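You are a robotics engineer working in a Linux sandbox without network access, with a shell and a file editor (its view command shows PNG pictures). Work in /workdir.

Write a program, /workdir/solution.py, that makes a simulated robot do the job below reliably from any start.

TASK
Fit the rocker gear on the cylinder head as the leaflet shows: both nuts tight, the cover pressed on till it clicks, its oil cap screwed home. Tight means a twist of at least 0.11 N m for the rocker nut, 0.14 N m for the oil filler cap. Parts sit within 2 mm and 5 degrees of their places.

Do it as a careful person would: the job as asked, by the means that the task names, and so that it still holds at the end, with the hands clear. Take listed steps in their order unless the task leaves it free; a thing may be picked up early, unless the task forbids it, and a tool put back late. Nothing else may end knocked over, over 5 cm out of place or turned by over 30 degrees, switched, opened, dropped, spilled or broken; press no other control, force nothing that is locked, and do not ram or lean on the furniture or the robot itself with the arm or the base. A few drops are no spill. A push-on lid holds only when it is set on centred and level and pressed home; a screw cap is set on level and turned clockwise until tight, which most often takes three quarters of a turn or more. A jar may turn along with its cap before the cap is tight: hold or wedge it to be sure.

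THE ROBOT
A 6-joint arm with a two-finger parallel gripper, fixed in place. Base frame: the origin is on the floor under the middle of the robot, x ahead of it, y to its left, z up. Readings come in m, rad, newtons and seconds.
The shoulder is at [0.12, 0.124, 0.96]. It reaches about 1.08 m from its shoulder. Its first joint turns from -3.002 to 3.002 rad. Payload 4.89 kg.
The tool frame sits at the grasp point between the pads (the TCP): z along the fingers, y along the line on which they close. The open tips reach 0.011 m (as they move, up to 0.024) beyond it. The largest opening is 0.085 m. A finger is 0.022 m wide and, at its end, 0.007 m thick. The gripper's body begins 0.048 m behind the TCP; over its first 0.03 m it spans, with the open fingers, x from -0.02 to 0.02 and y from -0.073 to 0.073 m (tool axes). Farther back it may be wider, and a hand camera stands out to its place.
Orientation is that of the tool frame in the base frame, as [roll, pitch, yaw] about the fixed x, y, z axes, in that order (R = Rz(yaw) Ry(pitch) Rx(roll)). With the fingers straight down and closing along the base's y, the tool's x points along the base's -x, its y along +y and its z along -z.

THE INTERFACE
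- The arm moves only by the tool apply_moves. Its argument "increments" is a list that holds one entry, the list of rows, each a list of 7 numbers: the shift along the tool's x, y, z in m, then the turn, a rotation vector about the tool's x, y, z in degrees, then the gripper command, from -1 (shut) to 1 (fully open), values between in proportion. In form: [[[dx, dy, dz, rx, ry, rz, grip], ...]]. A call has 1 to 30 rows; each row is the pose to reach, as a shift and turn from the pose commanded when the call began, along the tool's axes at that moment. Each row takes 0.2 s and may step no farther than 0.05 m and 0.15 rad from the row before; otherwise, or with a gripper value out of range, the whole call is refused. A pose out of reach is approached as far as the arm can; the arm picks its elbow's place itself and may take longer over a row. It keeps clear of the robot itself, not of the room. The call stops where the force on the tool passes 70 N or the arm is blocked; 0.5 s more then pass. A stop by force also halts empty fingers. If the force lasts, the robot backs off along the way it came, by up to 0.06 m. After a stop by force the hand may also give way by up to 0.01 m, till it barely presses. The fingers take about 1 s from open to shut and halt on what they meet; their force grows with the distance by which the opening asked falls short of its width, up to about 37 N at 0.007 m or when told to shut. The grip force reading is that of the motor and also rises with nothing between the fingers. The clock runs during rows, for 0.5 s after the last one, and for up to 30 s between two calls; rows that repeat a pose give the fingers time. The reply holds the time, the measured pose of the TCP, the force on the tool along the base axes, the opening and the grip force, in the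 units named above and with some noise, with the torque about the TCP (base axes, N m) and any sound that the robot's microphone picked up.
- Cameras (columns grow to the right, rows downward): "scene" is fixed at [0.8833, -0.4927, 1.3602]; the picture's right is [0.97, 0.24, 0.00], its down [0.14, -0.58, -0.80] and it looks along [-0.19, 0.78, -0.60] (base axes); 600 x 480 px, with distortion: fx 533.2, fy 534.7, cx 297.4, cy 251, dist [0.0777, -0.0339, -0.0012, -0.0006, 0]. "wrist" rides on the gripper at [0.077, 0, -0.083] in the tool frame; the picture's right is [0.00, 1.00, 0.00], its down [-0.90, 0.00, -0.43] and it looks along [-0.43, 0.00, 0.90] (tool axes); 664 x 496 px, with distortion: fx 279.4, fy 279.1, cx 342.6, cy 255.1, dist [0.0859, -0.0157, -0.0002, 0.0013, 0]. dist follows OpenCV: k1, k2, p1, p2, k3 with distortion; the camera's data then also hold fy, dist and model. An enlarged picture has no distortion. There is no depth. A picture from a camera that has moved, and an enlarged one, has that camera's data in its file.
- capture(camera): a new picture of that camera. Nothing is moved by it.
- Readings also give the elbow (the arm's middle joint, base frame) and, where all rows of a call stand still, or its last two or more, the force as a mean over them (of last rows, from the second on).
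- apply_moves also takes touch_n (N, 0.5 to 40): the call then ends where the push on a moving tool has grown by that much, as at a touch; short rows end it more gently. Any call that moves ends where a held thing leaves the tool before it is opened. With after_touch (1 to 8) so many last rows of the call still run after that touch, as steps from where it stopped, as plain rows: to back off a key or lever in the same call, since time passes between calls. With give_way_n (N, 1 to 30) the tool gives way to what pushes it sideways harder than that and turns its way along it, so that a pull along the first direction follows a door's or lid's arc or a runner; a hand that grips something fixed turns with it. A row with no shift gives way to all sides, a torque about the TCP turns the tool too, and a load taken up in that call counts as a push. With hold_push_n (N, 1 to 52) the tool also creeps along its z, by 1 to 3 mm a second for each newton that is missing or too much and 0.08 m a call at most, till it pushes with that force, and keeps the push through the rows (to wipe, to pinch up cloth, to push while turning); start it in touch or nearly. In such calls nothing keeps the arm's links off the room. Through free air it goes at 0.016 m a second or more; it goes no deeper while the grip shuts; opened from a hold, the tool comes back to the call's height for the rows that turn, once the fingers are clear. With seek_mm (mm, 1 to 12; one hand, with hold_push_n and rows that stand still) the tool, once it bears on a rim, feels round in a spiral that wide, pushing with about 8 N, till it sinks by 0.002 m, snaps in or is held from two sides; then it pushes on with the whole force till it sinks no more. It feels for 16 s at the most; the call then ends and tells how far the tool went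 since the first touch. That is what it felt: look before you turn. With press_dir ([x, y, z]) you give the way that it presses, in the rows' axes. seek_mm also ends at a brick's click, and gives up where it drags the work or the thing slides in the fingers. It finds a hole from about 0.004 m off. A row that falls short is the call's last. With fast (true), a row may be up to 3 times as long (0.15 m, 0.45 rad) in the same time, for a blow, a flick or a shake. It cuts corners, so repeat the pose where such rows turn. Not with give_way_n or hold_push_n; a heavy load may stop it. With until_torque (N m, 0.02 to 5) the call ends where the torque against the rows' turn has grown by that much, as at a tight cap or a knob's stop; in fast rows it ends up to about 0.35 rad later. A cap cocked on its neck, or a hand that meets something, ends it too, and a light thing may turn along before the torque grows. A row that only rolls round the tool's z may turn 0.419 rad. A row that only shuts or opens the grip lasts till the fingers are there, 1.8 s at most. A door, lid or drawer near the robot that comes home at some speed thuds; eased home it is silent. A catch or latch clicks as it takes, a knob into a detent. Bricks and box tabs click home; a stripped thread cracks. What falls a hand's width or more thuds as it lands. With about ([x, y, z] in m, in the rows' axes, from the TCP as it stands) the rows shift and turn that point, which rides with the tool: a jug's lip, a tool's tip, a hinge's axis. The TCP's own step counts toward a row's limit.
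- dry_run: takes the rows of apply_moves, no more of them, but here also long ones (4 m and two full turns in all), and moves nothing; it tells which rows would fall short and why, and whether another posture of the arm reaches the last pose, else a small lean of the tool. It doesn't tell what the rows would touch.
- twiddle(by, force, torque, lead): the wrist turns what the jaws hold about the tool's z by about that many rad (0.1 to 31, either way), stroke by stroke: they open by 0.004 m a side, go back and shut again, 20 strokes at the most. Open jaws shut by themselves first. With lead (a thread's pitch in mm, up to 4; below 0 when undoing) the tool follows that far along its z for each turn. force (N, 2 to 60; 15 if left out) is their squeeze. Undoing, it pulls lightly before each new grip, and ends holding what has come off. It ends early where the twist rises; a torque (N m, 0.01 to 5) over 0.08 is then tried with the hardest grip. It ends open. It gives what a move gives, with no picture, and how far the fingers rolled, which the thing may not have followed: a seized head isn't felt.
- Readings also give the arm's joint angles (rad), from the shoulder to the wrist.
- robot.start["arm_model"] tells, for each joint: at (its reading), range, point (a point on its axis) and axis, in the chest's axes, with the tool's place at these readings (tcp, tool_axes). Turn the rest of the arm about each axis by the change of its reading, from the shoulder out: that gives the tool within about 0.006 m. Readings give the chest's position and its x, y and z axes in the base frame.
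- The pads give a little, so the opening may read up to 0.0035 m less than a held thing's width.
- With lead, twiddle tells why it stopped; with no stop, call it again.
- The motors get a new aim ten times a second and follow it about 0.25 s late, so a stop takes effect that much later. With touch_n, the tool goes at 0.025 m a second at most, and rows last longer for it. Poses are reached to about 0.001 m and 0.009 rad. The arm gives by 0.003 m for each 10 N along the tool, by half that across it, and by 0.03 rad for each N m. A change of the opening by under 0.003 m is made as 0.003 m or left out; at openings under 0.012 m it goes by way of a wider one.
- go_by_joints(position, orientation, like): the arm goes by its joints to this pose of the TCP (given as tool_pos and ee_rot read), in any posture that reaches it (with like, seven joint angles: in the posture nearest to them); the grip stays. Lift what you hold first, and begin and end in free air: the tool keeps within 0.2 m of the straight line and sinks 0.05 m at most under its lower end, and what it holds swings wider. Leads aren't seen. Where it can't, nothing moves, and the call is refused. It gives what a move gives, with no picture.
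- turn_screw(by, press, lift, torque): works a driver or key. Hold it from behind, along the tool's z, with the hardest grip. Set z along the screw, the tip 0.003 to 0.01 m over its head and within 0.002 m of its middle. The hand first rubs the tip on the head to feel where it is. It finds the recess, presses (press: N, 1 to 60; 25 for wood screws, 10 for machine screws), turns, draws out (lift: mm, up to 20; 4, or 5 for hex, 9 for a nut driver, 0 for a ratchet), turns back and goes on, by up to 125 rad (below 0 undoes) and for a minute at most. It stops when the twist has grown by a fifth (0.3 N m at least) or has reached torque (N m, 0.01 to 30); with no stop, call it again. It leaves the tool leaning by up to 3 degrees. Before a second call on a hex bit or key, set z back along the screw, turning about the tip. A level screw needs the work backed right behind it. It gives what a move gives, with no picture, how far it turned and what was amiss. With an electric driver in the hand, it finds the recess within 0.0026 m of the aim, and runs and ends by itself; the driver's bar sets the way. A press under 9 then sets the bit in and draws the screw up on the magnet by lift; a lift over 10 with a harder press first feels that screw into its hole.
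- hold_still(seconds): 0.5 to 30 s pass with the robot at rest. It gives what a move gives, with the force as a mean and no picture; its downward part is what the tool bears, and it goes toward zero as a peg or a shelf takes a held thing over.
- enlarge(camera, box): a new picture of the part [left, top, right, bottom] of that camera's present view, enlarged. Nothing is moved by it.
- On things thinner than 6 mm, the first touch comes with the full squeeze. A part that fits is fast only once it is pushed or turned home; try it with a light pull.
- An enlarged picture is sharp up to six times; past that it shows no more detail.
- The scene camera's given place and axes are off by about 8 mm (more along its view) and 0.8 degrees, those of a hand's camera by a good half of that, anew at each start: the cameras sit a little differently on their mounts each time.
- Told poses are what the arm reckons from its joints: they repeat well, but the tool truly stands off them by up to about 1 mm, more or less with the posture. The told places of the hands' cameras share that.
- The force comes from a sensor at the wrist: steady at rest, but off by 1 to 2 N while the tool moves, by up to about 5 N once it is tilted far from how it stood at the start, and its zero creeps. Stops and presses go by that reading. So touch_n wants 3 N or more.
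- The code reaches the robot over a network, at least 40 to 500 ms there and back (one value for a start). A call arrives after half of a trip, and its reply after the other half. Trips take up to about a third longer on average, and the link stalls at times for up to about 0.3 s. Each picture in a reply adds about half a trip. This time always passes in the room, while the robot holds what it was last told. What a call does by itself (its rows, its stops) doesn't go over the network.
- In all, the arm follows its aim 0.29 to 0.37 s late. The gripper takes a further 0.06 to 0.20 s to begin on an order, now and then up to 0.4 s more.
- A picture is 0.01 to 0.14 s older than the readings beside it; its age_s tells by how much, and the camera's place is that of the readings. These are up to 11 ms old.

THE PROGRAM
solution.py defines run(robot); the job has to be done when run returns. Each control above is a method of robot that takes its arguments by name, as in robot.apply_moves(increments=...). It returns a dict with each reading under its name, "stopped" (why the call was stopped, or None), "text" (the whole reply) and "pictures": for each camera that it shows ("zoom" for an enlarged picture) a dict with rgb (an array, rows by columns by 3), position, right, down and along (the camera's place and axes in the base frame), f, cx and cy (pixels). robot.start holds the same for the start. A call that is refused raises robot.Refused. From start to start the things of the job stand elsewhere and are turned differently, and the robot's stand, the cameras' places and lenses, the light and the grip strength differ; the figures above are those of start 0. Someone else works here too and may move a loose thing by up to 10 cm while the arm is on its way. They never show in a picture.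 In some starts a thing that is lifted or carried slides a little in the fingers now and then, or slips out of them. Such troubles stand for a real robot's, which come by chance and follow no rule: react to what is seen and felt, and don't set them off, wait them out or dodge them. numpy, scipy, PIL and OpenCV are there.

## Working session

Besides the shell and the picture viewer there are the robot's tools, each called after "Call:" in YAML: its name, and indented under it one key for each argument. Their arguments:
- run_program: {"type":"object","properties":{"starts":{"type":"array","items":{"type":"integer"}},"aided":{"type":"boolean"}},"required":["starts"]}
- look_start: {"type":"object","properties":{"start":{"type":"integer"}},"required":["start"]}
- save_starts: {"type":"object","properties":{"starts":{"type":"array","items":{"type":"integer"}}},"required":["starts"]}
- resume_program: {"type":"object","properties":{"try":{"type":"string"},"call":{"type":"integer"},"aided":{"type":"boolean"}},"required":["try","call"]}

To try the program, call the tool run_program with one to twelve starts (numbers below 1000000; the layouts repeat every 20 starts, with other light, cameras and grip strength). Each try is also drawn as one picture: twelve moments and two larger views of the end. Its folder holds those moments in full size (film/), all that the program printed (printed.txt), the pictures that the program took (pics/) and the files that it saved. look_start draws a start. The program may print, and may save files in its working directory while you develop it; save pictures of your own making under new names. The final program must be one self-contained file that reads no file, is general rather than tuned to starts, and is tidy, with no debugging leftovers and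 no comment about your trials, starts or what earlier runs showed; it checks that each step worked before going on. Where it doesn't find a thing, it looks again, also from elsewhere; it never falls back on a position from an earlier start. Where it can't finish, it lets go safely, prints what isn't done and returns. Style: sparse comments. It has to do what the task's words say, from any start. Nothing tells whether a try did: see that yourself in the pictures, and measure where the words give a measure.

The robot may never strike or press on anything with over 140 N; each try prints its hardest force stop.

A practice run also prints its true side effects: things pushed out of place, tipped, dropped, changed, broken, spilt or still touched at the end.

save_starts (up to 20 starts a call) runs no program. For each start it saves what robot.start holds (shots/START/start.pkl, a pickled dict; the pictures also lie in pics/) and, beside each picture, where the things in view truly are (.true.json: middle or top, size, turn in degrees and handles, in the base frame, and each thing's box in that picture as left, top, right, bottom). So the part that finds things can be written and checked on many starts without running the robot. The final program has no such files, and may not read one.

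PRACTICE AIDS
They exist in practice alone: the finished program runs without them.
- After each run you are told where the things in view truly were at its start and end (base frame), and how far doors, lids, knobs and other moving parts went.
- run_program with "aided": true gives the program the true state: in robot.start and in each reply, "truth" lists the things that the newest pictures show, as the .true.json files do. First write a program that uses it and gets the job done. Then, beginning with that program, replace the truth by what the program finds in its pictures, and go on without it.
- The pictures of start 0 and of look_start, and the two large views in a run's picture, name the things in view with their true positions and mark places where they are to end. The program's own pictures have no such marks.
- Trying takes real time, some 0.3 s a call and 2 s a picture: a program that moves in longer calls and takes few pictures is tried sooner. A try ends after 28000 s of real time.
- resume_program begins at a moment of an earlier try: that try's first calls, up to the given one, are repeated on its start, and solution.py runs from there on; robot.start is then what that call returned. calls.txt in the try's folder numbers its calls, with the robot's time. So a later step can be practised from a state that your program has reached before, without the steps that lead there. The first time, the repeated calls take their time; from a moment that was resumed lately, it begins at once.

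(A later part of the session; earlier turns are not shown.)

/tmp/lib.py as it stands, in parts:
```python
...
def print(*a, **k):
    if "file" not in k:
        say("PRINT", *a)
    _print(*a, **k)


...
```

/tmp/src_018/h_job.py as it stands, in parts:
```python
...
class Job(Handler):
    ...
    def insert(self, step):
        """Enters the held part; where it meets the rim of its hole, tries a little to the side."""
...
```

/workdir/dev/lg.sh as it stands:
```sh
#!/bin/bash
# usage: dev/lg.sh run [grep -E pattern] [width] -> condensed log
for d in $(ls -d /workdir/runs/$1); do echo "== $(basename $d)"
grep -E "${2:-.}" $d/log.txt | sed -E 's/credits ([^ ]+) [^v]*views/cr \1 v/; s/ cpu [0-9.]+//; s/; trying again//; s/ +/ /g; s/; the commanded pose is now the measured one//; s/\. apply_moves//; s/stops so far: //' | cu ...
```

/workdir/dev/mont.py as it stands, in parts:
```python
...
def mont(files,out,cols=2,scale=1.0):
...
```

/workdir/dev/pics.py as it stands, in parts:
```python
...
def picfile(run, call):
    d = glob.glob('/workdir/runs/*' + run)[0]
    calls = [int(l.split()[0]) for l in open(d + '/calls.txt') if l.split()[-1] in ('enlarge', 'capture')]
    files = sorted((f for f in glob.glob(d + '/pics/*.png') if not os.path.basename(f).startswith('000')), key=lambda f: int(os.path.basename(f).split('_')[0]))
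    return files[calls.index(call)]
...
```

```bash
cd /workdir && ls runs | tail -10; dev/lg.sh '019_start81' . 200 | head -70
```

```text
018_start48
019_start81
019_start82
019_start83
019_start84
019_start85
019_start86
019_start87
019_start88
019_start89
== 019_start81
[7 13s] board (601.96 -321.33 716.49 | 0.0 0.0 -89.7) 0.68 0.65 0.64
[7 13s] head (649.95 -311.06 732.49 | -0.0 -0.0 -130.5)
[23 56s] calibrated True (-3.80 0.54 -0.58 | 0.3 -0.2 0.2) head (651.17 -315.94 731.47 | 0.0 -0.1 49.4) q 0.58 0.64 0.62 0.39 0.63 0.29 0.63 0.68
[23 56s] board (602.13 -330.14 731.48 | 0.0 0.0 -90.1) 0.69 0.56 0.33
[23 56s] by_colour rocker cover 1.52 0.53 (310.61 66.12 -0.66 | -0.8 -0.2 -104.1) true-est [0.1 0.2 1.3] yaw -15.0 tilt 0
[23 56s] by_colour oil cap 1.72 0.94 0.89 0.85 (-274.40 -174.04 -2.78 | 25.1 -24.3 86.8) true-est [-0.3 -0.6 1. ] yaw 2.0 tilt 30
[23 56s] by_colour rocker arm 1.70 1.46 1.11 0.99 0.91 (187.55 -144.91 -0.02 | -1.9 -1.5 -145.9) true-est [0.3 0.4 0.4] yaw 124.0 tilt 0
[23 56s] by_colour rocker arm 1.46 0.99 0.91 0.91 (352.83 -127.82 -1.23 | 9.8 12.6 93.3) true-est [ 0.1 -0.4 1.4] yaw 5.0 tilt 5
[23 56s] by_colour rocker nut 1.63 0.68 0.52 (172.83 143.43 0.08 | 0.1 -0.3 107.7) true-est [-0.1 0.3 -0. ] yaw 141.0 tilt 0
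[23 56s] by_colour rocker nut 1.73 1.62 0.63 (173.04 143.33 0.16 | 0.6 -1.5 109.4) true-est [ 0.2 0.5 -0.1] yaw 141.0 tilt 0
[23 56s] by_colour rocker nut 1.62 0.63 0.51 (235.30 -159.68 0.06 | 0.4 -0.2 147.9) true-est [0.1 0.1 0. ] yaw 121.0 tilt 0
[23 56s] CHECKPOINT 0 MB 315
[23 56s] ===== 0 guide plate
[31 101s] locate guide plate True q 0.84/0.80 cr 0.82@0 v 2 at [-165.1 -105.4 19.1] yaw -90.0 tilt 0.0 true-est [-0.1 -0.2 0.3] yaw -90.0 tilt 0
[31 101s] plan (-0.00 -11.33 31.86 | -122.0 122.0 10.7) w 3.8 spare 8 lean 10/10 roll -0.72/0.02 stretch 0.369
[36 114s] close_in False off [-0.54 0.16 0.16]
[38 118s] picked o 4.00 g 35 in hand (-6.12 0.00 33.59 | 122.0 -122.0 -10.7)
[40 124s] sight PLATE q [0.90 0.92 0.91 0.91 0.92] n 357 moved(tool) [ 0.18 0.05 -0.51 -0.07 -0.02 -0.02] true-est [-0.1 -0.6 0.4] yaw -131.0 tilt 0
[42 126s] sight PLATE q [0.91 0.91 0.91 0.91 0.91 0.52] n 357 moved(tool) [ 0.07 0.01 -0.13 -0.04 0.13 -0.01] head [-0.06 -0.06 0.03 -0.01] true-est [-0.1 -0.4 0.5] yaw -131.0 tilt 0
[46 133s] close_in False off [ 1.18 -0.66 0.06]
[47 133s]  {'touch_n': 4} F [-0.5 -0.1 1.2] Mz 0.020 o 4.0 g 34 stopped in row 6: TOUCH
[47 135s] lower to 45.0 -> 49.79 True xy off [ 0.36 -1.13]
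[49 136s] sight PLATE q [0.92 0.92 0.92 0.92 0.92 0.50] n 357 moved(tool) [ 0.03 0.01 -0.05 -0.04 0.03 -0. ] head [ 0.03 0.09 0.03 -0.01] true-est [0. 0.4 0.1] yaw -131.0 tilt 0
[53 143s] close_in False off [-0.37 -0.43 0.26]
[54 143s]  {'touch_n': 4} F [-0.3 -0.5 0.2] Mz 0.020 o 4.0 g 34 stopped in row 5: TOUCH
[54 145s] lower to 45.0 -> 50.11 True xy off [-0.19 0.19]
[56 146s] sight PLATE q [0.92 0.92 0.92 0.92 0.92 0.50] n 357 moved(tool) [-0. 0. -0.01 -0.03 0.01 0.01] head [-0.04 -0.04 0.02 -0. ] true-est [ 0.2 -0.2 -0. ] yaw -130.0 tilt 0
[60 153s] close_in False off [-0.19 0.4 -0.65]
[61 153s]  {'touch_n': 4} F [-0.5 -0.2 0.2] Mz 0.020 o 4.0 g 35 stopped in row 4: TOUCH
[61 154s] lower to 45.0 -> 50.01 True xy off [0.24 1.1 ]
[63 156s] sight PLATE q [0.92 0.92 0.92 0.92 0.92 0.50] n 357 moved(tool) [-0.01 -0.01 0. 0.02 -0.01 -0.02] head [-0.08 0.16 -0.06 -0. ] true-est [ 0. -0.1 0.8] yaw -131.0 tilt 0
[67 163s] close_in False off [0.14 0.61 0.18]
[68 163s]  {'touch_n': 4} F [-0.3 -0.6 0.2] Mz 0.010 o 4.0 g 36 stopped in row 5: TOUCH
[68 164s] lower to 45.0 -> 50.06 True xy off [ 0.76 -0.83]
[70 166s] sight PLATE q [0.92 0.92 0.92 0.92 0.92 0.50] n 357 moved(tool) [ 0.02 0.01 -0.01 0. 0.01 0. ] head [ 0.01 -0.15 0.01 -0. ] true-est [-0. -0.3 0.2] yaw -130.0 tilt 0
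[74 173s] close_in False off [-0.59 -0.27 -0.09]
[75 173s]  {'touch_n': 4} F [-0.3 -0.3 0.9] Mz 0.020 o 4.0 g 35 stopped in row 5: TOUCH
[75 174s] lower to 45.0 -> 49.83 True xy off [0.59 0.11]
[77 176s] sight PLATE q [0.92 0.92 0.92 0.92 0.92 0.50] n 356 moved(tool) [-0.01 -0.04 0.01 0.11 -0.01 -0.01] head [ 0.03 0.06 -0.03 -0. ] true-est [-0. 0.2 0.5] yaw -131.0 tilt 0
[81 183s] close_in False off [-0.31 0.34 -0.07]
[82 183s]  {'touch_n': 4} F [-0.2 0. 1.1] Mz 0.030 o 4.0 g 36 stopped in row 5: TOUCH
[82 184s] lower to 45.0 -> 50.23 True xy off [-0.7 0.51]
[84 186s] sight PLATE q [0.92 0.92 0.93 0.93 0.92 0.51] n 357 moved(tool) [ 0. 0.02 -0.03 -0.03 -0.01 0.01] head [-0.01 -0.04 0.05 -0. ] true-est [0.5 0.2 0.4] yaw -131.0 tilt 0
[88 193s] close_in False off [ 0.06 -0.4 0.11]
[89 193s]  {'touch_n': 4} F [-0.5 -0.3 0.9] Mz 0.040 o 4.0 g 35 stopped in row 5: TOUCH
[89 194s] lower to 45.0 -> 50.11 True xy off [-0.03 1.55]
[91 196s] sight PLATE q [0.92 0.92 0.92 0.92 0.92 0.51] n 356 moved(tool) [-0.02 -0.01 0.01 0. -0.03 -0. ] head [-0.02 0. -0.03 -0. ] true-est [-0.1 -0. 0.5] yaw -131.0 tilt 0
[95 203s] close_in False off [ 0.11 -0.49 0.48]
[96 203s]  {'touch_n': 4} F [-0.5 -0.9 1.9] Mz 0.060 o 4.0 g 35 stopped in row 6: TOUCH
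[96 205s] lower to 45.0 -> 49.92 True xy off [-0.29 -2.17]
[96 205s] PRINT the guide plate doesn't go in
[99 211s] sight PLATE q [0.94 0.94 0.94 0.94 0.94] n 355 moved(tool) [-0.03 0. -0.1 0. -0.32 -0.02] true-est [ 0.1 -0.4 0.2] yaw -131.0 tilt 0
[101 214s]  {'touch_n': 3} F [-0.7 0. 0.9] Mz 0.020 o 4.0 g 35 stopped in row 9: TOUCH
[112 237s] locate guide plate True q 0.83/0.79 cr 0.81@0 v 2 at [-80.1 -40.1 9.1] yaw 49.4 tilt 0.0 true-est [-0.2 -0. 0.4] yaw -131.0 tilt 0
[112 237s] plan (0.00 11.33 31.86 | 122.0 122.0 -10.7) w 3.8 spare 8 lean 10/10 roll 0.01/0.02 stretch 0.485
[117 252s] close_in False off [-0.07 0.31 -0.12]
[119 256s] picked o 4.00 g 35 in hand (-5.83 0.00 33.25 | -122.0 -122.0 10.7)
[121 260s] sight PLATE q [0.92 0.92 0.92 0.92 0.92] n 357 moved(tool) [ 0.04 0.05 -0.51 -0.06 0.02 -0.02] true-est [-0.3 -0.1 0.6] yaw -131.0 tilt 0
[123 263s] sight PLATE q [0.93 0.93 0.93 0.93 0.93 0.50] n 358 moved(tool) [ 0.08 -0.01 -0.14 -0.01 0.14 -0. ] head [ 0.04 0.24 -0.08 -0. ] true-est [-0.3 -0.5 0.8] yaw -131.0 tilt 0
[127 270s] close_in False off [ 0.07 -0.82 -0.12]
[128 270s]  {'touch_n': 4} F [-0.2 -0.1 0.8] Mz 0.010 o 4.0 g 35 stopped in row 4: TOUCH
[128 271s] lower to 45.0 -> 50.11 True xy off [-0.28 -0.49]
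[130 273s] sight PLATE q [0.92 0.92 0.92 0.92 0.92 0.50] n 358 moved(tool) [ 0.04 0. -0.05 -0.02 0.05 -0.02] head [-0.06 -0.23 0.06 -0.01] true-est [ 0.2 -0.1 0.8] yaw -131.0 tilt 0
[134 280s] close_in False off [ 0.57 -0.32 0.39]
[135 280s]  {'touch_n': 4} F [-0.1 -0.6 1.2] Mz 0.040 o 4.0 g 35 stopped in row 5: TOUCH
[135 281s] lower to 45.0 -> 50.01 True xy off [ 0.23 -0.79]
[137 283s] sight PLATE q [0.93 0.93 0.93 0.93 0.93 0.50] n 358 moved(tool) [ 0.01 0. -0.01 -0. 0.01 -0.01] head [ 0.01 0.02 0.05 -0. ] true-est [0.2 0.5 0.1] yaw -131.0 tilt 0
[141 290s] close_in False off [-0.2 0.67 0.01]
[142 290s]  {'touch_n': 4} F [-0.3 -0.4 1.1] Mz 0.020 o 4.0 g 35 stopped in row 4: TOUCH
```

```bash
cd /workdir && cat src/b_parts.py; cat dev/off.py
```

```text
# ---------------------------------------------------------------- the things and the hand

SIDEWAYS = pose(R=np.array([[0, 0, 1], [1, 0, 0], [0, 1, 0.0]]))
STUD_TOP, RIM_TOP, BOARD_THICKNESS = 116, 71, 12


def head_model():
    solids = [Solid(oblong(160, 132, 8), 0, 8, "t"),
              Solid(oblong(112, 98, 10), 8, 60, "t", holes=[Solid(disc(4, x, 23), 8, 60, "t") for x in (-22, 22)]),
              Solid(oblong(92, 78, 7), 60, RIM_TOP, "tb", holes=[Solid(oblong(86, 72, 4), 60, RIM_TOP, "t")]),
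              Solid(oblong(12, 40, 0, 0, -65), 26, 40, "")]
    for x in (-22, 22):
        solids += [Solid(disc(3.8, x, 3), 66, STUD_TOP - 1, "s"),
                   Solid(disc(3.8, x, 3), STUD_TOP - 1, STUD_TOP, "t", top=disc(2.8, x, 3)),
                   Solid(disc(7.4, x, 3), 60, 65.8, "t"),
                   Solid(disc(11, x, -21), 85, 87.5, "t"), Solid(disc(10, x, -21, 12), 60, 85, ""),
                   Solid(disc(3.1, x, -21), 87.5, 94, "t"), Solid(oblong(11.7, 4.6, 0, x, 30.6), 60, 65.7, "t")]
    return Model(*solids, step=2)


def board_model():
    solids = [Solid(oblong(730, 340), -BOARD_THICKNESS, 0, "t"), Solid(oblong(730, 10, 0, 0, 165), 0, 18, "t")]
    solids += [Solid(oblong(28, 28, 2, x, -105), 0, 30, "t", holes=[Solid(disc(4.5, x, -105), 0, 30, "")]) for x in (-300, -245)]
    solids += [Solid(disc(7, x, -20, 12), 0, 8, "") for x in (150, 210)]
    solids += [Solid(oblong(8, 44, 0, -165 + x, -105), 0, 10, "") for x in (-11, 11)]
    solids += [Solid(oblong(8, 109, 0, -225 + x, 45), 0, 10, "") for x in (-28, 28)]
    return Model(*solids, step=6)


def arm_model():
    wall = np.array([(-28.8, 2.8), (25, 2.8), (25, 12.8), (11.2, 16.5), (-8.5, 16.5), (-28.8, 7.5)])
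    return Model(Solid(oblong(16.7, 54, 0, 0, -2), 2.8, 5.05, "t", holes=[Solid(disc(4.35), 2.8, 5.05, "tb")]),
                 Solid(wall, 8.37, 10, "tb", frame=SIDEWAYS), Solid(wall, -10, -8.37, "tb", frame=SIDEWAYS),
                 Solid(oblong(16.7, 2.1, 0, 0, 23.95), 5.05, 12.5, "t"),
                 Solid(disc(5.2, 0, 18), 5.05, 9, "tb", top=disc(2, 0, 18)),
                 Solid(oblong(16, 10, 0, 0, 20), 0, 2.8, ""), Solid(oblong(16, 10, 0, 0, -24), 0, 2.8, ""), step=0.8)


def cover_model():
    hollow = [Solid(oblong(93.4, 79.4, 5), 0, 64, "")]
    return Model(Solid(oblong(111, 97, 14), 0, 2, "t", holes=hollow), Solid(oblong(97, 83, 7), 2, 64, "bs", holes=hollow),
                 Solid(oblong(97, 83, 7), 64, 66.8, "s", top=oblong(94.7, 80.7, 6)),
                 Solid(oblong(94.7, 80.7, 6), 66.8, 68, "s", top=oblong(89, 75, 3)),
                 Solid(disc(14.9), 68, 83, "sb"),
                 Solid(disc(14.9), 83, 84, "t", top=disc(14.1), holes=[Solid(disc(11.6), 83, 84, "t")]),
                 *[Solid(oblong(66, 3, 0, 0, y), 68, 69, "t") for y in (-27, 27)], step=1.5)


HEAD, BOARD = head_model(), board_model()
ROOM = Model(Solid(oblong(3000, 3000), -200, -BOARD_THICKNESS, ""),
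             Solid(oblong(900, 300, 0, 0, 338), -BOARD_THICKNESS, 270, "", top=oblong(900, 300, 0, 0, 535)))
PLATE = Model(Solid(oblong(64, 38, 5), 0, 3, "tb",
                    holes=[Solid(disc(4.25, x, y), 0, 3, "tb") for x in (-22, 22) for y in (-10, 10)]),
              Solid(oblong(3.8, 29.7, 1), 3, 18, "bs"),
              Solid(oblong(3.8, 29.7, 1), 18, 19, "t", top=oblong(1.8, 27.7, 0.3)))
ROD = Model(Solid(disc(3.47), 0.6, 79.4, "s"), Solid(disc(2.9), 0, 0.6, "b", top=disc(3.47)),
            Solid(disc(3.47), 79.4, 80, "t", top=disc(2.9)), step=0.7, rough=0.3)
ARM = arm_model()
BALL = Model(Solid(disc(7.5), 3, 10, "ts", holes=[Solid(disc(4.25), 0, 10, "t")]),
             Solid(disc(5.5), 0, 3, "b", top=disc(7.5), holes=[Solid(disc(4.25), 0, 10, "b")]), step=0.5, rough=0.3)
NUT = Model(Solid(hexagon(16), 3, 19, "tsb", holes=[Solid(disc(4.3), 0, 19, "t")]),
            Solid(disc(6.9), 0, 3, "bs", holes=[Solid(disc(4.3), 0, 19, "b")]), step=0.6)
GASKET = Model(Solid(oblong(111.3, 97.3, 14), 0, 3, "tb", holes=[Solid(oblong(93.2, 79.2, 5), 0, 3, "tb")]), step=2)
COVER = cover_model()
CAP = Model(Solid(disc(19.25), 0, 14, "sb", holes=[Solid(disc(15.6), 0, 14, "b")]), Solid(disc(19.25), 14, 16, "st"),
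            Solid(disc(19.25), 16, 17, "t", top=disc(18.2)), rough=0.5)


def tip_of(opening):
    """How far the fingertips reach beyond the TCP."""
    return (np.sqrt(57.15 ** 2 - (opening / MM / 2 - 5.3) ** 2) - 32.9) * MM


def tip_corners(opening):
    return [(x, y, tip_of(opening)) for x in (-0.011, 0.011) for y in (-opening / 2, opening / 2)]


@lru_cache(None)
def hand_model(opening_mm):
    o, t = opening_mm / 2, tip_of(opening_mm * MM) / MM
    solids = []
    for s in (-1, 1):
        def strip(width, y0, y1):
            return oblong(width, y1 - y0, 0, 0, s * (y0 + y1) / 2)

        solids += [Solid(strip(22, o, o + 6.5), t - 37, t, ""), Solid(strip(15, o + 6.5, o + 13), t - 37, t - 6, ""),
                   Solid(strip(28, o, o + 13), t - 50, t - 37, ""),
                   Solid(strip(15, o + 13, o + 26), t - 43, t - 37, "", top=strip(15, o + 13, o + 16)),
                   Solid(strip(28, 42, 63 + o / 4), -72 - o / 3, t - 43, "", top=strip(28, o + 13, o + 27)),
                   Solid(strip(38, 6, 20), -78, t - 50, "", top=strip(30, o, o + 13))]
    solids += [Solid(oblong(42, 82), -80, -47, "", top=oblong(40, 46)), Solid(disc(40, n=12), -260, -80, ""),
               Solid(oblong(26, 34, 0, -41, 0), -120, -79, "")]
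    return Model(*solids, halo=1.0)


@lru_cache(None)
def hand_skin(opening_mm):
    camera = Solid(oblong(34, 28, 0, 83, 0), -112, -77), Solid(oblong(40, 14, 0, 55, 0), -122, -98)
    return np.vstack([s.skin(4 * MM if s.radius < 25 * MM else 9 * MM if s.radius < 80 * MM else 25 * MM)
                      for s in hand_model(opening_mm).solids + camera])


Grasp = namedtuple("Grasp", "tool width square cost")


def grasps(point, lines, width, depths, cost=0.0, leans=range(-170, 181, 10), sides=(0,)):
    """Tool poses in a part's frame. The pads close on point along each line (a heading in degrees,
    or a direction), lean about it, reach depth beyond the point and stand to one side of it."""
    found = []
    for line in lines:
        across = np.array([np.cos(rad(line)), np.sin(rad(line)), 0] if np.isscalar(line) else line, float)
        straight = -UP if abs(across[2]) < 0.9 else np.array([0.0, 1.0, 0.0])
        for lean in leans:
            along = turn(across * rad(lean)) @ straight
            axes = np.c_[np.cross(across, along), across, along]
            for k, depth in enumerate(depths):
                for side in sides:
                    place = np.array(point) * MM + axes @ (side * MM, 0, depth * MM - tip_of(width * MM))
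                    found.append(Grasp(pose(place, axes), width * MM, along[2] < -0.9999 and not side,
                                       cost + 0.3 * k + 0.05 * abs(side) + min(abs(lean), 50) / 60))
    return found


class Kind:
    """turns: how often the part repeats about its axis, 0 if it is round. rests: the turns (degrees)
    that lay it on a side or upside down."""

    def __init__(self, name, model, colour, turns, rests, *grips, pitch=0, torque=0, ends_alike=False):
        self.name, self.model, self.colour, self.turns = name, model, colour, turns
        self.pitch, self.torque = pitch, torque
        self.rests = [turn(rad(r)) for r in [(0, 0, 0)] + rests]
        self.twins = [np.eye(4)] + [pose(2 * model.middle, turn(rad(UPSIDE_DOWN)))] * ends_alike
        self.holds = np.array([twin @ g.tool for twin in self.twins for g in sum(grips, [])])
        self.grasps = sum(grips, []) * len(self.twins)
        self.tools = np.array([g.tool for g in self.grasps])
        self.costs = np.array([g.cost for g in self.grasps])
        self.outermost = np.array([[(*p, 1) for p in tip_corners(g.width) + [(0.1, 0, -0.072)]] for g in self.grasps])

    @lru_cache(None)
    def tumbles(self):
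        """Turns spread evenly over all the ways in which the part can lie."""
        step = rad(9 if self.model.radius > 0.03 and not self.turns else 18)
        spins = np.arange(0, 2 * np.pi / self.turns - 0.1, step) if self.turns else [0]
        return [turn(UP * heading) @ turn((tilt, 0, 0)) @ turn(UP * (spin - heading))
                for tilt in np.arange(0, np.pi / len(self.twins) + 0.01, step)
                for heading in np.linspace(0, 2 * np.pi, max(round(2 * np.pi * np.sin(tilt) / step), 1), endpoint=False)
                for spin in spins]


ALL_ROUND, ENDWAYS = range(0, 360, 15), [(0, 0, 1), (0, 0, -1)]
ON_SIDE, UPSIDE_DOWN = (90, 0, 0), (180, 0, 0)
LEANING, SLIGHTLY = [a for a in range(-170, 181, 10) if a], (-25, -10, -5, 0, 5, 10, 25)
GUIDE_PLATE = Kind(
    "guide plate", PLATE, "grey", 2, [(0, 55, 0), (0, 152, 0)],
    *[grasps((0, y, 13), (0, 180), 3.8, (5, 2), abs(y) / 30) for y in (-8, -5, 5, 8)],
    *[grasps((x, 0, 1.5), (90, 270), 38, (2, 0), 2, LEANING, (-8, 0, 8)) for x in (-15, 0, 15)])
PUSHROD = Kind(
    "pushrod", ROD, "grey", 0, [ON_SIDE],
    grasps((0, 0, 72), ALL_ROUND, 7, (4, 2.5), 0, range(-40, 41, 10)),
    grasps((0, 0, 72), (0, 180), 7, (2.5, 1.8), 1, (-55, -45, -35, 35, 45, 55), (-9.5, 9.5)),
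    *[grasps((0, 0, z), (0, 180), 7, (4, 2.3), 2, (-90, -75, -60, 60, 75, 90)) for z in (44, 56, 68, 80)], ends_alike=True)
ROCKER_ARM = Kind(
    "rocker arm", ARM, "yellow", 1, [(0, 90, 0), (0, -90, 0), UPSIDE_DOWN],
    *[grasps((0, y, 10), (0, 180), 20, (5, 2, 0), abs(y) / 20) for y in (0, -7, 7, -14, 14)],
    grasps((0, -2, 5.5), (90, 270), 54, (2, 0, -2, -4), 2, LEANING, (-6, -3, 0, 3, 6)))
PIVOT_BALL = Kind(
    "pivot ball", BALL, "grey", 0, [ON_SIDE, UPSIDE_DOWN],
    grasps((0, 0, 7), ALL_ROUND, 15, (2.5,)),
    grasps((0, 0, 6.5), ALL_ROUND, 15, (3.5, 2.2), 1, LEANING, (-10, -8, -4, 0, 4, 8, 10)),
    grasps((0, 0, 5), ENDWAYS, 10, (5, 2), 2, ALL_ROUND, (-7, 0, 7)))
ROCKER_NUT = Kind(
    "rocker nut", NUT, "grey", 6, [ON_SIDE, UPSIDE_DOWN],
    grasps((0, 0, 12), range(30, 360, 60), 16, (5, 2, 0)),
    grasps((0, 0, 12), range(0, 360, 60), 18.4, (3, 1, -1), 1, LEANING, (-3, 0, 3)),
    grasps((0, 0, 9.5), ENDWAYS, 19, (4, 0, -3), 1, ALL_ROUND, (-6, 0, 6)), pitch=1.25, torque=0.18)
CORK_GASKET = Kind(
    "gasket", GASKET, "brown", 2, [],
    *[grasps((x, y, 1.5), (90, 270), 9, (2.7, 0.6), abs(x) / 20, SLIGHTLY) for x in (-25, 0, 25) for y in (-44.1, 44.1)],
    *[grasps((x, y, 1.5), (0, 180), 9, (2.7, 0.6), 1 + abs(y) / 20, SLIGHTLY) for x in (-51.1, 51.1) for y in (-18, 0, 18)],
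    ends_alike=True)
ROCKER_COVER = Kind(
    "rocker cover", COVER, "red", 2, [(84, 0, 0), (0, 84, 0)],
    grasps((0, 0, 78), ALL_ROUND, 29.8, (6, 4, 2), 0, range(-50, 51, 5)))
OIL_CAP = Kind(
    "oil cap", CAP, "yellow", 0, [ON_SIDE, UPSIDE_DOWN],
    grasps((0, 0, 10), ALL_ROUND, 38.6, (5, 2, 0)),
    grasps((0, 0, 9), ALL_ROUND, 38.6, (2, -1), 1, LEANING, (-7, 7)),
    grasps((0, 0, 8.5), ENDWAYS, 17, (8, 2), 2, ALL_ROUND), pitch=3, torque=0.22)

# entry: the height over the seat at which the part meets the head; release: where it is let go
Step = namedtuple("Step", "kind seat entry release")
STEPS = [Step(GUIDE_PLATE, mm(0, 13, 66), 50 * MM, 0),
         *[Step(PUSHROD, mm(x, 23, 14), 55 * MM, 0) for x in (-22, 22)],
         *[Step(ROCKER_ARM, mm(x, 3, 91.2), 22 * MM, 0) for x in (-22, 22)],
         *[Step(PIVOT_BALL, mm(x, 3, 96.2), 19.8 * MM, 10 * MM) for x in (-22, 22)],
         *[Step(ROCKER_NUT, mm(x, 3, 106.2), 9.8 * MM, 0) for x in (-22, 22)],
         Step(CORK_GASKET, mm(0, 0, 60), 11 * MM, 15 * MM),
         Step(ROCKER_COVER, mm(0, 0, 63), 8 * MM, 0),
         Step(OIL_CAP, mm(0, 0, 138.5), 8.5 * MM, 0)]
ON_STANDS = [(GUIDE_PLATE, mm(-165, -105, 10)), (CORK_GASKET, mm(-225, 45, 10)),
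             (PUSHROD, mm(-300, -105, 0)), (PUSHROD, mm(-245, -105, 0)),
             (PIVOT_BALL, mm(150, -20, 8)), (PIVOT_BALL, mm(210, -20, 8))]
LOOSE = [ROCKER_COVER, OIL_CAP, ROCKER_ARM, ROCKER_ARM, ROCKER_NUT, ROCKER_NUT]
"""Offline helpers: loads the library (src + hooks) and pictures of a run."""
import glob, json, os
_src = "".join(open(f).read() for f in sorted(glob.glob("/workdir/src/[a-z]_*.py"))) + open("/workdir/dev/hooks.py").read()
open("/tmp/lib.py", "w").write(_src)
exec(compile(_src, "/tmp/lib.py", "exec"))
import sys
sys.path.insert(0, "/workdir/dev")
from mont import mont


def load(path, mount=None):
    d = json.load(open(path.rsplit(".", 1)[0] + ".json"))
    d["rgb"] = np.ascontiguousarray(cv2.imread(path.rsplit(".", 1)[0] + ".png")[..., ::-1])
    return View(d, mount)


def drawn(view, items, gamma=0.7):
    img = (255 * (view.rgb[..., ::-1] / 255.0) ** gamma).astype(np.uint8).copy()
    for k, (model, T, *others) in enumerate(items):
        _, px, _ = view.outline(model, T, others[0] if others else (), max(model.step, 5 / view.scale(apply(T, model.middle))))
        for u, v in px:
            cv2.circle(img, (int(u * 16), int(v * 16)), 12, ((0, 255, 0), (255, 0, 255), (255, 255, 0))[k % 3], -1, cv2.LINE_AA, 4)
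    return img


def truth_things(s):
    return json.load(open(f'/workdir/shots/{s % 20}/pics/000_scene.true.json'))['things']


def truth_board(s):
    for t in truth_things(s):
        if t['name'] == 'pushrod guide plate':
            c = t['centre']
            return flat(c[0], c[1], 0.742, rad(t['yaw'])) @ inv(mm(-165, -105, 10))


def unpickled(d, mount=None):
    T = d['told']
    v = View(dict(rgb=d['rgb'], position=T[:3, 3], right=T[:3, 0], down=T[:3, 1], along=T[:3, 2], f=d['f'][0], fy=d['f'][1], cx=d['c'][0], cy=d['c'][1], dist=d['dist']), mount)
    v.tool, v.framed = d['tool'], d.get('framed')
    v.hand = [(hand_model(d.get('opening', 85)), v.tool)]
    return v


DEV["offline"] = True
overlay = lambda *a: None
print = _print


def offline_job(path):
    state = pickle.load(open(path, "rb"))
    robot = type("R", (), dict(start=state["start"], Refused=Exception))()
    here = os.getcwd()
    os.chdir("/tmp")
    job, _ = restore(robot, os.path.join(here, path))
    os.chdir(here)
    DEV["out"] = None
    return job
from pics import picfile


def canned(job, run, call, opening=15):
    view = load(picfile(run, call))
    view.told = moved(view.told, -job.arm.bias)
    view.tool = view.told @ inv(CAMERA)
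    view.hand = [(hand_model(opening), view.tool)]
    view.correct(job.arm.mount)
    return view


def crop(view, items, point, half, size=420, gamma=0.7):
    u, v = view.project(point[None])[0]
    h = half * view.scale(point)
    k = size / (2 * h)
    img = cv2.warpAffine((255 * (view.rgb[..., ::-1] / 255.0) ** gamma).astype(np.uint8), np.array([[k, 0, -k * (u - h)], [0, k, -k * (v - h)]]), (size, size), flags=cv2.INTER_CUBIC)
    for n, (model, T, *others) in enumerate(items):
        _, px, _ = view.outline(model, T, others[0] if others else (), max(model.step * 0.5, 9 / k / view.scale(point)))
        for a, b in (px - (u - h, v - h)) * k:
            cv2.circle(img, (int(a * 16), int(b * 16)), 14, ((0, 255, 0), (255, 0, 255), (255, 255, 0))[n % 3], -1, cv2.LINE_AA, 4)
    return img
```

```bash
cd /workdir && dev/lg.sh '019_start86' . 190 | awk '/===== 9/{f=1} f' | head -70; dev/lg.sh '019_start8[2-9]' 'calibrated|^\[[0-9 s]*\] head' 200
```

```text
[351 1229s] ===== 9 gasket
[360 1246s] locate gasket True q 0.88/0.84 cr 0.86@0 v 2 at [-225.4 45.2 11.6] yaw -44.8 tilt 0.0 true-est [-0.3 0.7 -1.2] yaw -45.0 tilt 0
[360 1246s] plan (0.00 -44.10 23.04 | 0.0 180.0 0.0) w 9.0 spare 8 lean 0/0 roll 1.13/-0.43 stretch 0.564
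[365 1264s] close_in False off [ 0.11 -0.77 -0.19]
[367 1268s] picked o 8.90 g 43 in hand (0.61 44.10 22.85 | 0.0 180.0 0.0)
[368 1268s]  {} F [ 0. -0.2 0.1] Mz 0.030 o 0.0 g 33 stopped in row 21: the held thing left the tool
[368 1275s] PRINT the part left the fingers
[377 1291s] by_guess gasket 1.72 0.93 (-12.66 49.17 82.27 | -23.0 -16.4 66.7) true-est [ 1. 1. -0.3] yaw 25.0 tilt 29
[377 1291s] by_colour gasket [] []
[377 1291s] by_colour gasket 0.97 0.52 (-19.61 27.23 0.03 | -1.2 0.4 161.2) true-est [21.2 12.1 81.8] yaw 25.0 tilt 29
[381 1318s] locate gasket True q 0.90/0.86 cr 0.88@29 v 2 at [-13.2 49.6 84.2] yaw 23.9 tilt 29.0 true-est [ 0.8 0.9 -0.8] yaw 25.0 tilt 29
[381 1318s] SEEK gasket True
[383 1322s] plan: none;
[383 1322s] plan (-51.10 0.00 25.14 | 127.3 127.3 0.0) w 9.0 spare 4 lean 29/0 roll 1.39/0.10 stretch 0.628
[388 1349s] close_in False off [-0.37 0.57 -0.28]
[390 1353s] PRINT the fingers missed the gasket
[400 1374s] locate gasket True q 0.86/0.80 cr 0.83@28 v 2 at [-12.9 48.4 83.9] yaw 24.6 tilt 28.5 true-est [ 0.4 1. -0.6] yaw 25.0 tilt 28
[400 1374s] plan: none;
[400 1374s] plan (-51.10 0.00 25.14 | 127.3 127.3 0.0) w 9.0 spare 8 lean 28/0 roll 1.37/0.10 stretch 0.625
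[405 1406s] close_in False off [-0.15 -0.08 0.01]
[407 1410s] PRINT the fingers missed the gasket
[417 1430s] locate gasket True q 0.88/0.85 cr 0.86@19 v 2 at [-10.9 45.5 78.1] yaw 27.1 tilt 18.6 true-est [-0. 0.4 -0.8] yaw 28.0 tilt 19
[417 1430s] plan: none;
[417 1430s] plan (-51.10 0.00 25.14 | 127.3 127.3 0.0) w 9.0 spare 4 lean 19/0 roll 1.26/0.10 stretch 0.617
[422 1456s] close_in False off [-0.17 0.39 -0.35]
[424 1460s] PRINT the fingers missed the gasket
[434 1481s] locate gasket True q 0.89/0.87 cr 0.88@19 v 2 at [-11.2 44.4 78.3] yaw 27.8 tilt 18.6 true-est [ 0.1 1. -0.9] yaw 28.0 tilt 19
[434 1481s] plan: none;
[434 1481s] plan (-51.10 0.00 25.14 | 127.3 127.3 0.0) w 9.0 spare 4 lean 19/0 roll 1.24/0.10 stretch 0.615
[439 1509s] close_in False off [0.26 0.08 0.26]
[441 1513s] PRINT the fingers missed the gasket
[451 1536s] locate gasket True q 0.85/0.78 cr 0.82@19 v 2 at [-11.1 44. 78.1] yaw 28.1 tilt 18.5 true-est [ 0.3 0.3 -0.8] yaw 29.0 tilt 18
[451 1536s] plan: none;
[451 1536s] plan (-51.10 0.00 25.14 | 127.3 127.3 0.0) w 9.0 spare 4 lean 19/0 roll 1.23/0.10 stretch 0.614
[456 1565s] close_in False off [-0.67 0.23 0.03]
[458 1569s] PRINT the fingers missed the gasket
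[468 1590s] locate gasket True q 0.84/0.81 cr 0.82@18 v 2 at [-10.9 44.1 78.1] yaw 28.0 tilt 18.3 true-est [ 0. 0.4 -0.7] yaw 28.0 tilt 18
[468 1590s] plan: none;
[468 1590s] plan (-51.10 0.00 25.14 | 127.3 127.3 0.0) w 9.0 spare 4 lean 18/0 roll 1.24/0.10 stretch 0.615
[473 1618s] close_in False off [ 0.39 0.35 -0.09]
[475 1621s] PRINT the fingers missed the gasket
[485 1643s] locate gasket True q 0.83/0.78 cr 0.81@18 v 2 at [-11. 44.4 78. ] yaw 28.2 tilt 18.4 true-est [-0.1 1.2 -0.7] yaw 29.0 tilt 18
[485 1643s] plan: none;
[485 1643s] plan (-51.10 0.00 25.14 | 127.3 127.3 0.0) w 9.0 spare 4 lean 18/0 roll 1.23/0.10 stretch 0.616
[490 1670s] close_in False off [-0.04 0.7 -0.41]
[492 1674s] PRINT the fingers missed the gasket
[492 1674s] PRINT Stopped: the gasket can't be brought to its place. Not fitted: gasket, rocker cover, oil cap.
[493 1676s] END real 2285 MB 303
== 019_start82
[7 14s] head (647.06 133.86 729.95 | -0.0 -0.0 -115.5)
[23 58s] calibrated True (-0.98 5.17 2.89 | 0.0 0.2 0.1) head (653.06 137.97 732.11 | 0.1 -0.1 -115.7) q 0.68 0.76 0.76 0.82 0.41 0.86 0.78 0.78
== 019_start83
[7 12s] head (626.50 168.02 724.21 | 0.0 0.0 130.5)
[23 53s] calibrated True (1.03 0.35 -5.49 | -0.0 0.3 0.1) head (624.58 171.86 731.60 | -0.0 0.1 129.6) q 0.63 0.72 0.74 0.82 0.76 0.83 0.78 0.74
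== 019_start84
[7 12s] head (724.88 198.20 722.57 | 0.0 0.0 37.5)
[23 55s] calibrated True (0.79 -4.14 -13.47 | -0.2 -0.1 -0.3) head (719.05 202.78 734.15 | 0.1 -0.1 38.3) q 0.72 0.80 0.83 0.84 0.40 0.78 0.80 0.81
== 019_start85
[7 11s] head (776.75 271.57 725.84 | 0.0 0.0 177.0)
[23 54s] calibrated True (2.26 0.24 -2.09 | -0.3 0.4 0.3) head (779.69 276.87 732.39 | -0.1 0.1 177.6) q 0.82 0.86 0.79 0.85 0.83 0.91 0.87 0.41
== 019_start86
[7 14s] head (732.92 196.13 728.72 | 0.0 0.0 27.0)
[23 58s] calibrated True (-1.72 1.46 -0.95 | 0.0 -0.2 -0.2) head (736.00 195.03 732.56 | -0.0 -0.0 26.4) q 0.78 0.44 0.83 0.87 0.79 0.82 0.84 0.85
== 019_start87
[8 14s] head (393.63 -695.95 733.12 | 0.0 0.0 -82.5)
[24 58s] calibrated True (-1.92 -0.72 4.96 | 0.0 -0.4 0.5) head (395.07 -699.63 731.23 | -0.0 0.0 -83.7) q 0.79 0.84 0.86 0.86 0.74 0.51 0.83 0.81
== 019_start88
[7 12s] head (428.78 661.90 730.10 | 0.0 0.0 0.0)
[23 60s] calibrated True (3.71 -2.86 -0.97 | 0.1 0.5 -0.1) head (429.90 670.21 731.95 | 0.0 0.1 0.0) q 0.74 0.82 0.82 0.88 0.86 0.87 0.83 0.85
== 019_start89
[7 12s] head (737.63 113.03 718.57 | 0.0 0.0 132.0)
[23 57s] calibrated True (-0.94 5.14 -4.85 | -0.1 -0.2 -0.4) head (740.63 111.76 731.89 | 0.1 -0.0 132.1) q 0.72 0.82 0.77 0.87 0.86 0.87 0.83 0.46
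```

```bash
cd /workdir && sed -n 386,392p runs/019_start86/calls.txt | cut -c1-300; sed -n 420,426p runs/019_start86/calls.txt | cut -c1-300; ls runs/019_start86 | grep -E 'ov0(38|40|41)' ; ls runs/019_start86/pics | awk -F_ '$1>=380 && $1<=430' | grep png; cat dev/ov.sh; cat dev/mont.py
```

```text
386 1344.8 s enlarge
387 1347.9 s apply_moves
388 1349.4 s apply_moves
389 1351.3 s apply_moves
390 1353.2 s apply_moves
391 1355.3 s apply_moves
392 1359.2 s apply_moves
420 1451.6 s enlarge
421 1454.7 s apply_moves
422 1456.2 s apply_moves
423 1458.1 s apply_moves
424 1460.0 s apply_moves
425 1462.2 s apply_moves
426 1465.7 s apply_moves
ov03813_loc.jpg
ov03814_loc.jpg
ov04005_loc.jpg
ov04006_loc.jpg
ov04177_loc.jpg
ov04178_loc.jpg
383_zoom.png
385_zoom.png
402_zoom.png
405_zoom.png
407_zoom.png
409_zoom.png
411_zoom.png
414_zoom.png
425_zoom.png
427_zoom.png
429_zoom.png
#!/bin/bash
# usage: dev/ov.sh cols scale run:call[:tag] ...   -> /tmp/a.jpg
cols=$1; scale=$2; shift 2; files=()
for a in "$@"; do IFS=: read r c t <<< "$a"; files+=($(ls /workdir/runs/*$r/ov$(printf %04d $c)?_${t}*.jpg)); done
python3 /workdir/dev/mont.py /tmp/a.jpg $cols $scale "${files[@]}"
import sys,cv2,numpy as np
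def mont(files,out,cols=2,scale=1.0):
    ims=[cv2.imread(f) if isinstance(f,str) else f for f in files]
    ims=[cv2.resize(i,None,fx=scale,fy=scale,interpolation=cv2.INTER_AREA if scale<1 else cv2.INTER_CUBIC) for i in ims]
    h=max(i.shape[0] for i in ims);w=max(i.shape[1] for i in ims)
    rows=(len(ims)+cols-1)//cols
    M=np.zeros((rows*h,cols*w,3),np.uint8)
    for k,i in enumerate(ims):
        M[(k//cols)*h:(k//cols)*h+i.shape[0],(k%cols)*w:(k%cols)*w+i.shape[1]]=i
    cv2.imwrite(out,M)
if __name__=='__main__':
    mont(sys.argv[4:],sys.argv[1],int(sys.argv[2]),float(sys.argv[3]))
```

```bash
cd /workdir && dev/lg.sh '019_start89' 'PRINT|SEEK|=====|locate push|plan|left|by_' 190 | head -60; dev/lg.sh '019_start82' '=====|END|SEEK|PRINT|none' 100
```

```text
== 019_start89
[23 57s] by_colour rocker cover 0.94 (378.60 -39.15 0.03 | -2.8 -0.8 -173.2) true-est [ 7.9 -6.2 -2.9] yaw 144.0 tilt 9
[23 57s] by_colour rocker cover 1.35 1.16 0.73 0.53 (374.41 -40.36 -1.96 | -18.1 2.2 -170.0) true-est [ 7. -2.3 0. ] yaw 144.0 tilt 9
[23 57s] by_colour oil cap 1.71 0.78 (-348.82 -11.27 0.01 | 0.9 1.4 43.4) true-est [ 0.3 -1. -0.4] yaw -131.0 tilt 0
[23 57s] by_colour rocker arm 1.41 1.13 0.91 0.83 (205.87 84.83 -0.29 | 1.2 -1.3 45.3) true-est [0.7 0.5 0.2] yaw 0.0 tilt 0
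[23 57s] by_colour rocker arm 1.48 1.32 1.00 0.83 (320.29 -153.30 -0.44 | -1.0 0.9 -128.4) true-est [0.3 0.8 0.3] yaw -174.0 tilt 0
[23 57s] by_colour rocker arm 1.41 0.91 0.83 0.60 (205.87 84.83 -0.29 | 1.2 -1.3 45.3) true-est [0.7 0.5 0.2] yaw 0.0 tilt 0
[23 57s] by_colour rocker arm 1.32 1.00 0.79 (206.61 84.53 -0.51 | -0.2 -1.3 44.6) true-est [0.4 1.1 0.4] yaw 0.0 tilt 0
[23 57s] by_colour rocker nut 1.67 1.50 0.99 (-3.40 66.63 0.02 | 0.5 0.2 77.3) true-est [ 0.2 0.3 -0.4] yaw 93.0 tilt 0
[23 57s] by_colour rocker nut 1.12 0.90 0.84 0.82 0.76 (430.25 -223.47 -3.95 | 0.3 136.0 117.6) true-est [-244.6 310.4 14.5] yaw 73.0 tilt 0
[23 57s] by_colour rocker nut 1.50 0.99 0.83 (37.05 -168.24 -0.21 | -0.7 -0.2 58.0) true-est [ 0.9 -0.3 -0.2] yaw 73.0 tilt 0
[23 57s] by_colour rocker nut 1.12 0.90 0.84 0.82 0.76 (430.25 -223.47 -3.95 | 0.3 136.0 117.6) true-est [-244.6 310.4 14.5] yaw 73.0 tilt 0
[23 57s] ===== 0 guide plate
[31 103s] plan (-0.00 -11.33 31.86 | -122.0 122.0 10.7) w 3.8 spare 8 lean 10/10 roll -0.71/-0.83 stretch 0.478
[51 149s] ===== 1 pushrod
[60 169s] locate pushrod True q 0.91/0.87 cr 0.89@0 v 2 at [-244.8 -105.2 39.3] yaw -42.2 tilt 0.0 true-est [ 0.5 -0.3 0.8] yaw -45.0 tilt 0
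[60 169s] plan (0.00 0.00 92.22 | 90.0 -155.9 -0.0) w 7.0 spare 8 lean 0/0 roll -0.06/-0.81 stretch 0.518
[68 186s]  {} F [ 0.3 0.1 -0.3] Mz 0.030 o 0.0 g 30 stopped in row 6: the held thing left the tool
[68 189s] PRINT the part left the fingers
[77 205s] by_guess pushrod 0.81 0.79 (-215.67 -103.36 10.08 | -2.1 17.2 18.9) true-est [ 35.1 -0.2 -44.2] yaw -99.0 tilt 90
[77 205s] by_change pushrod 1.48 1.46 (-211.15 -101.15 3.52 | 47.0 97.1 95.8) true-est [1.1 0.5 1.1] yaw -99.0 tilt 90
[77 205s] by_change pushrod 1.54 1.53 1.02 1.00 0.98 (-216.21 -106.23 28.45 | -27.6 91.0 30.8) true-est [ 8.4 1.4 -21.9] yaw -99.0 tilt 90
[83 224s] locate pushrod True q 0.80/0.42 cr 0.56@90 v 3 at [-179.8 -75.3 2.2] yaw 98.0 tilt 90.0 true-est [ 0.3 -0.3 1.9] yaw -99.0 tilt 90
[83 224s] SEEK pushrod True
[85 231s] plan: none;
[85 231s] PRINT there is no way to grip the pushrod
[94 253s] locate pushrod True q 0.85/0.69 cr 0.76@90 v 2 at [-179.5 -75.3 2.4] yaw -93.2 tilt 90.0 true-est [ 0.1 -0.1 1.7] yaw -99.0 tilt 90
[94 253s] PRINT there is no way to grip the pushrod
[104 283s] locate pushrod True q 0.92/0.58 cr 0.73@90 v 2 at [-179.7 -75.5 2.5] yaw -93.2 tilt 90.0 true-est [ 0.4 -0.1 1.7] yaw -99.0 tilt 90
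[104 283s] PRINT there is no way to grip the pushrod
[113 312s] locate pushrod True q 0.90/0.44 cr 0.63@90 v 2 at [-179.8 -75.8 2.6] yaw 75.5 tilt 90.0 true-est [ 0.7 -0. 1.5] yaw -99.0 tilt 90
[113 312s] PRINT there is no way to grip the pushrod
[122 342s] locate pushrod True q 0.92/0.69 cr 0.80@90 v 2 at [-179.6 -75.7 3.2] yaw 98.0 tilt 90.0 true-est [0.5 0.1 0.9] yaw -99.0 tilt 90
[122 342s] plan (0.00 22.57 81.14 | 100.8 100.8 -41.8) w 7.0 spare 8 lean 45/45 roll 0.17/0.25 stretch 0.833
[145 401s] locate pushrod False q 0.42/0.03 cr 0.04@90 v 3 at [ 177.1 -128.5 1.8] yaw -149.2 tilt 90.0 true-est [-17.2 12.8 2.4] yaw -121.0 tilt 90
[149 413s] by_guess pushrod [] []
[149 413s] by_change pushrod 2.00 1.49 1.33 0.72 (-245.00 -105.00 0.00 | 0.0 0.0 0.0) true-est [-38.6 38.5 0.1] yaw -45.0 tilt 0
[149 413s] by_change pushrod 1.09 1.06 1.03 0.92 (-26.68 -78.68 -7.82 | -18.7 -18.5 50.1) true-est [ 98.9 -182.2 -24.2] yaw -121.0 tilt 90
[156 440s] locate pushrod False q 0.09/0.06 cr 0.01@0 v 3 at [-244.8 -104.8 38.3] yaw 6.2 tilt 0.0 true-est [-38.9 38.5 1.8] yaw -45.0 tilt 0
[162 464s] locate pushrod True q 0.51/0.47 cr 0.49@90 v 3 at [ 156.5 -132.4 3. ] yaw -116.7 tilt 90.0 true-est [0.1 1. 1.1] yaw -121.0 tilt 90
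[162 464s] SEEK pushrod True
[164 470s] plan: none;
[164 470s] PRINT there is no way to grip the pushrod
[173 501s] locate pushrod True q 0.73/0.53 cr 0.63@88 v 2 at [ 156.1 -132.1 4.6] yaw -128.7 tilt 88.3 true-est [ 0.2 0.4 -0.5] yaw -121.0 tilt 90
[173 501s] plan (0.00 23.24 76.68 | 94.2 -94.2 49.0) w 7.0 spare 4 lean 33/55 roll 0.31/0.78 stretch 0.588
[180 520s] PRINT the fingers missed the pushrod
[192 546s] locate pushrod False q 0.01/0.00 cr 0.00@90 v 3 at [ 148.3 -141.4 3.1] yaw -130.4 tilt 90.0 true-est [110.3 46.6 1. ] yaw 44.0 tilt 90
[196 558s] by_guess pushrod [] []
[196 558s] by_change pushrod 2.00 1.14 1.09 (-245.00 -105.00 0.00 | 0.0 0.0 0.0) true-est [-38.6 38.5 0.1] yaw -45.0 tilt 0
[196 558s] by_change pushrod 0.89 0.83 0.82 0.77 (-44.09 -49.51 44.03 | -10.5 -31.1 36.6) true-est [-204.6 126.4 -37.7] yaw -45.0 tilt 0
[203 583s] locate pushrod False q 0.08/0.05 cr 0.06@0 v 3 at [-244.9 -104.8 41. ] yaw -44.9 tilt 0.0 true-est [-38.8 38.4 -0.8] yaw -45.0 tilt 0
[209 606s] locate pushrod True q 0.61/0.47 cr 0.54@90 v 3 at [192.3 -32.1 3.2] yaw 5.0 tilt 90.0 true-est [1.8 0.4 1. ] yaw 44.0 tilt 90
[209 606s] SEEK pushrod True
[211 613s] plan: none;
[211 613s] plan (0.00 21.92 44.00 | 69.3 -69.3 69.3) w 7.0 spare 8 lean 0/0 roll 0.64/0.26 stretch 0.866
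[234 666s] locate pushrod True q 0.85/0.72 cr 0.78@90 v 3 at [ 199.6 -120.7 3.6] yaw -125.7 tilt 90.0 true-est [0.4 0.2 0.5] yaw 60.0 tilt 90
[234 666s] plan: none;
[234 666s] plan (0.00 -23.82 77.08 | -94.2 -94.2 -49.0) w 7.0 spare 8 lean 35/55 roll 0.28/0.78 stretch 0.631
[256 723s] locate pushrod True q 0.96/0.95 cr 0.95@0 v 2 at [ 199.9 -119.8 39.5] yaw -8.6 tilt 0.0 true-est [ 0.6 -0.2 0.6] yaw 77.0 tilt 0
[256 723s] plan (0.00 0.00 92.22 | 0.0 180.0 0.0) w 7.0 spare 8 lean 0/0 roll -0.11/-0.81 stretch 0.812
== 019_start82
[23 58s] ===== 0 guide plate
[51 149s] ===== 1 pushrod
[80 215s] ===== 2 pushrod
[111 290s] ===== 3 rocker arm
[149 369s] ===== 4 rocker arm
[205 618s] SEEK rocker nut True
[229 672s] ===== 5 pivot ball
[258 730s] ===== 6 pivot ball
[290 806s] ===== 7 rocker nut
[299 826s] plan: none;
[345 1074s] ===== 8 rocker nut
[381 1294s] ===== 9 gasket
[410 1360s] ===== 10 rocker cover
[448 1434s] ===== 11 oil cap
[484 1575s] END real 2236 MB 303
```

```bash
cd /workdir && cat dev/pics.py; python3 - <<'E'
import sys; sys.path.insert(0,'dev')
from pics import picfile
from mont import mont
import glob
f=glob.glob('runs/019_start86/ov0381*')+[picfile('019_start86',386)]+glob.glob('runs/019_start86/ov0417*')+[picfile('019_start86',420)]
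print(f); mont(f,'/tmp/a.jpg',3,0.8)
E
```

```text
import glob, os
def picfile(run, call):
    d = glob.glob('/workdir/runs/*' + run)[0]
    calls = [int(l.split()[0]) for l in open(d + '/calls.txt') if l.split()[-1] in ('enlarge', 'capture')]
    files = sorted((f for f in glob.glob(d + '/pics/*.png') if not os.path.basename(f).startswith('000')), key=lambda f: int(os.path.basename(f).split('_')[0]))
    return files[calls.index(call)]
if __name__ == '__main__':
    import sys
    print(' '.join(picfile(a.split(':')[0], int(a.split(':')[1])) for a in sys.argv[1:]))
['runs/019_start86/ov03814_loc.jpg', 'runs/019_start86/ov03813_loc.jpg', '/workdir/runs/019_start86/pics/439_zoom.png', 'runs/019_start86/ov04177_loc.jpg', 'runs/019_start86/ov04178_loc.jpg', '/workdir/runs/019_start86/pics/474_zoom.png']
```

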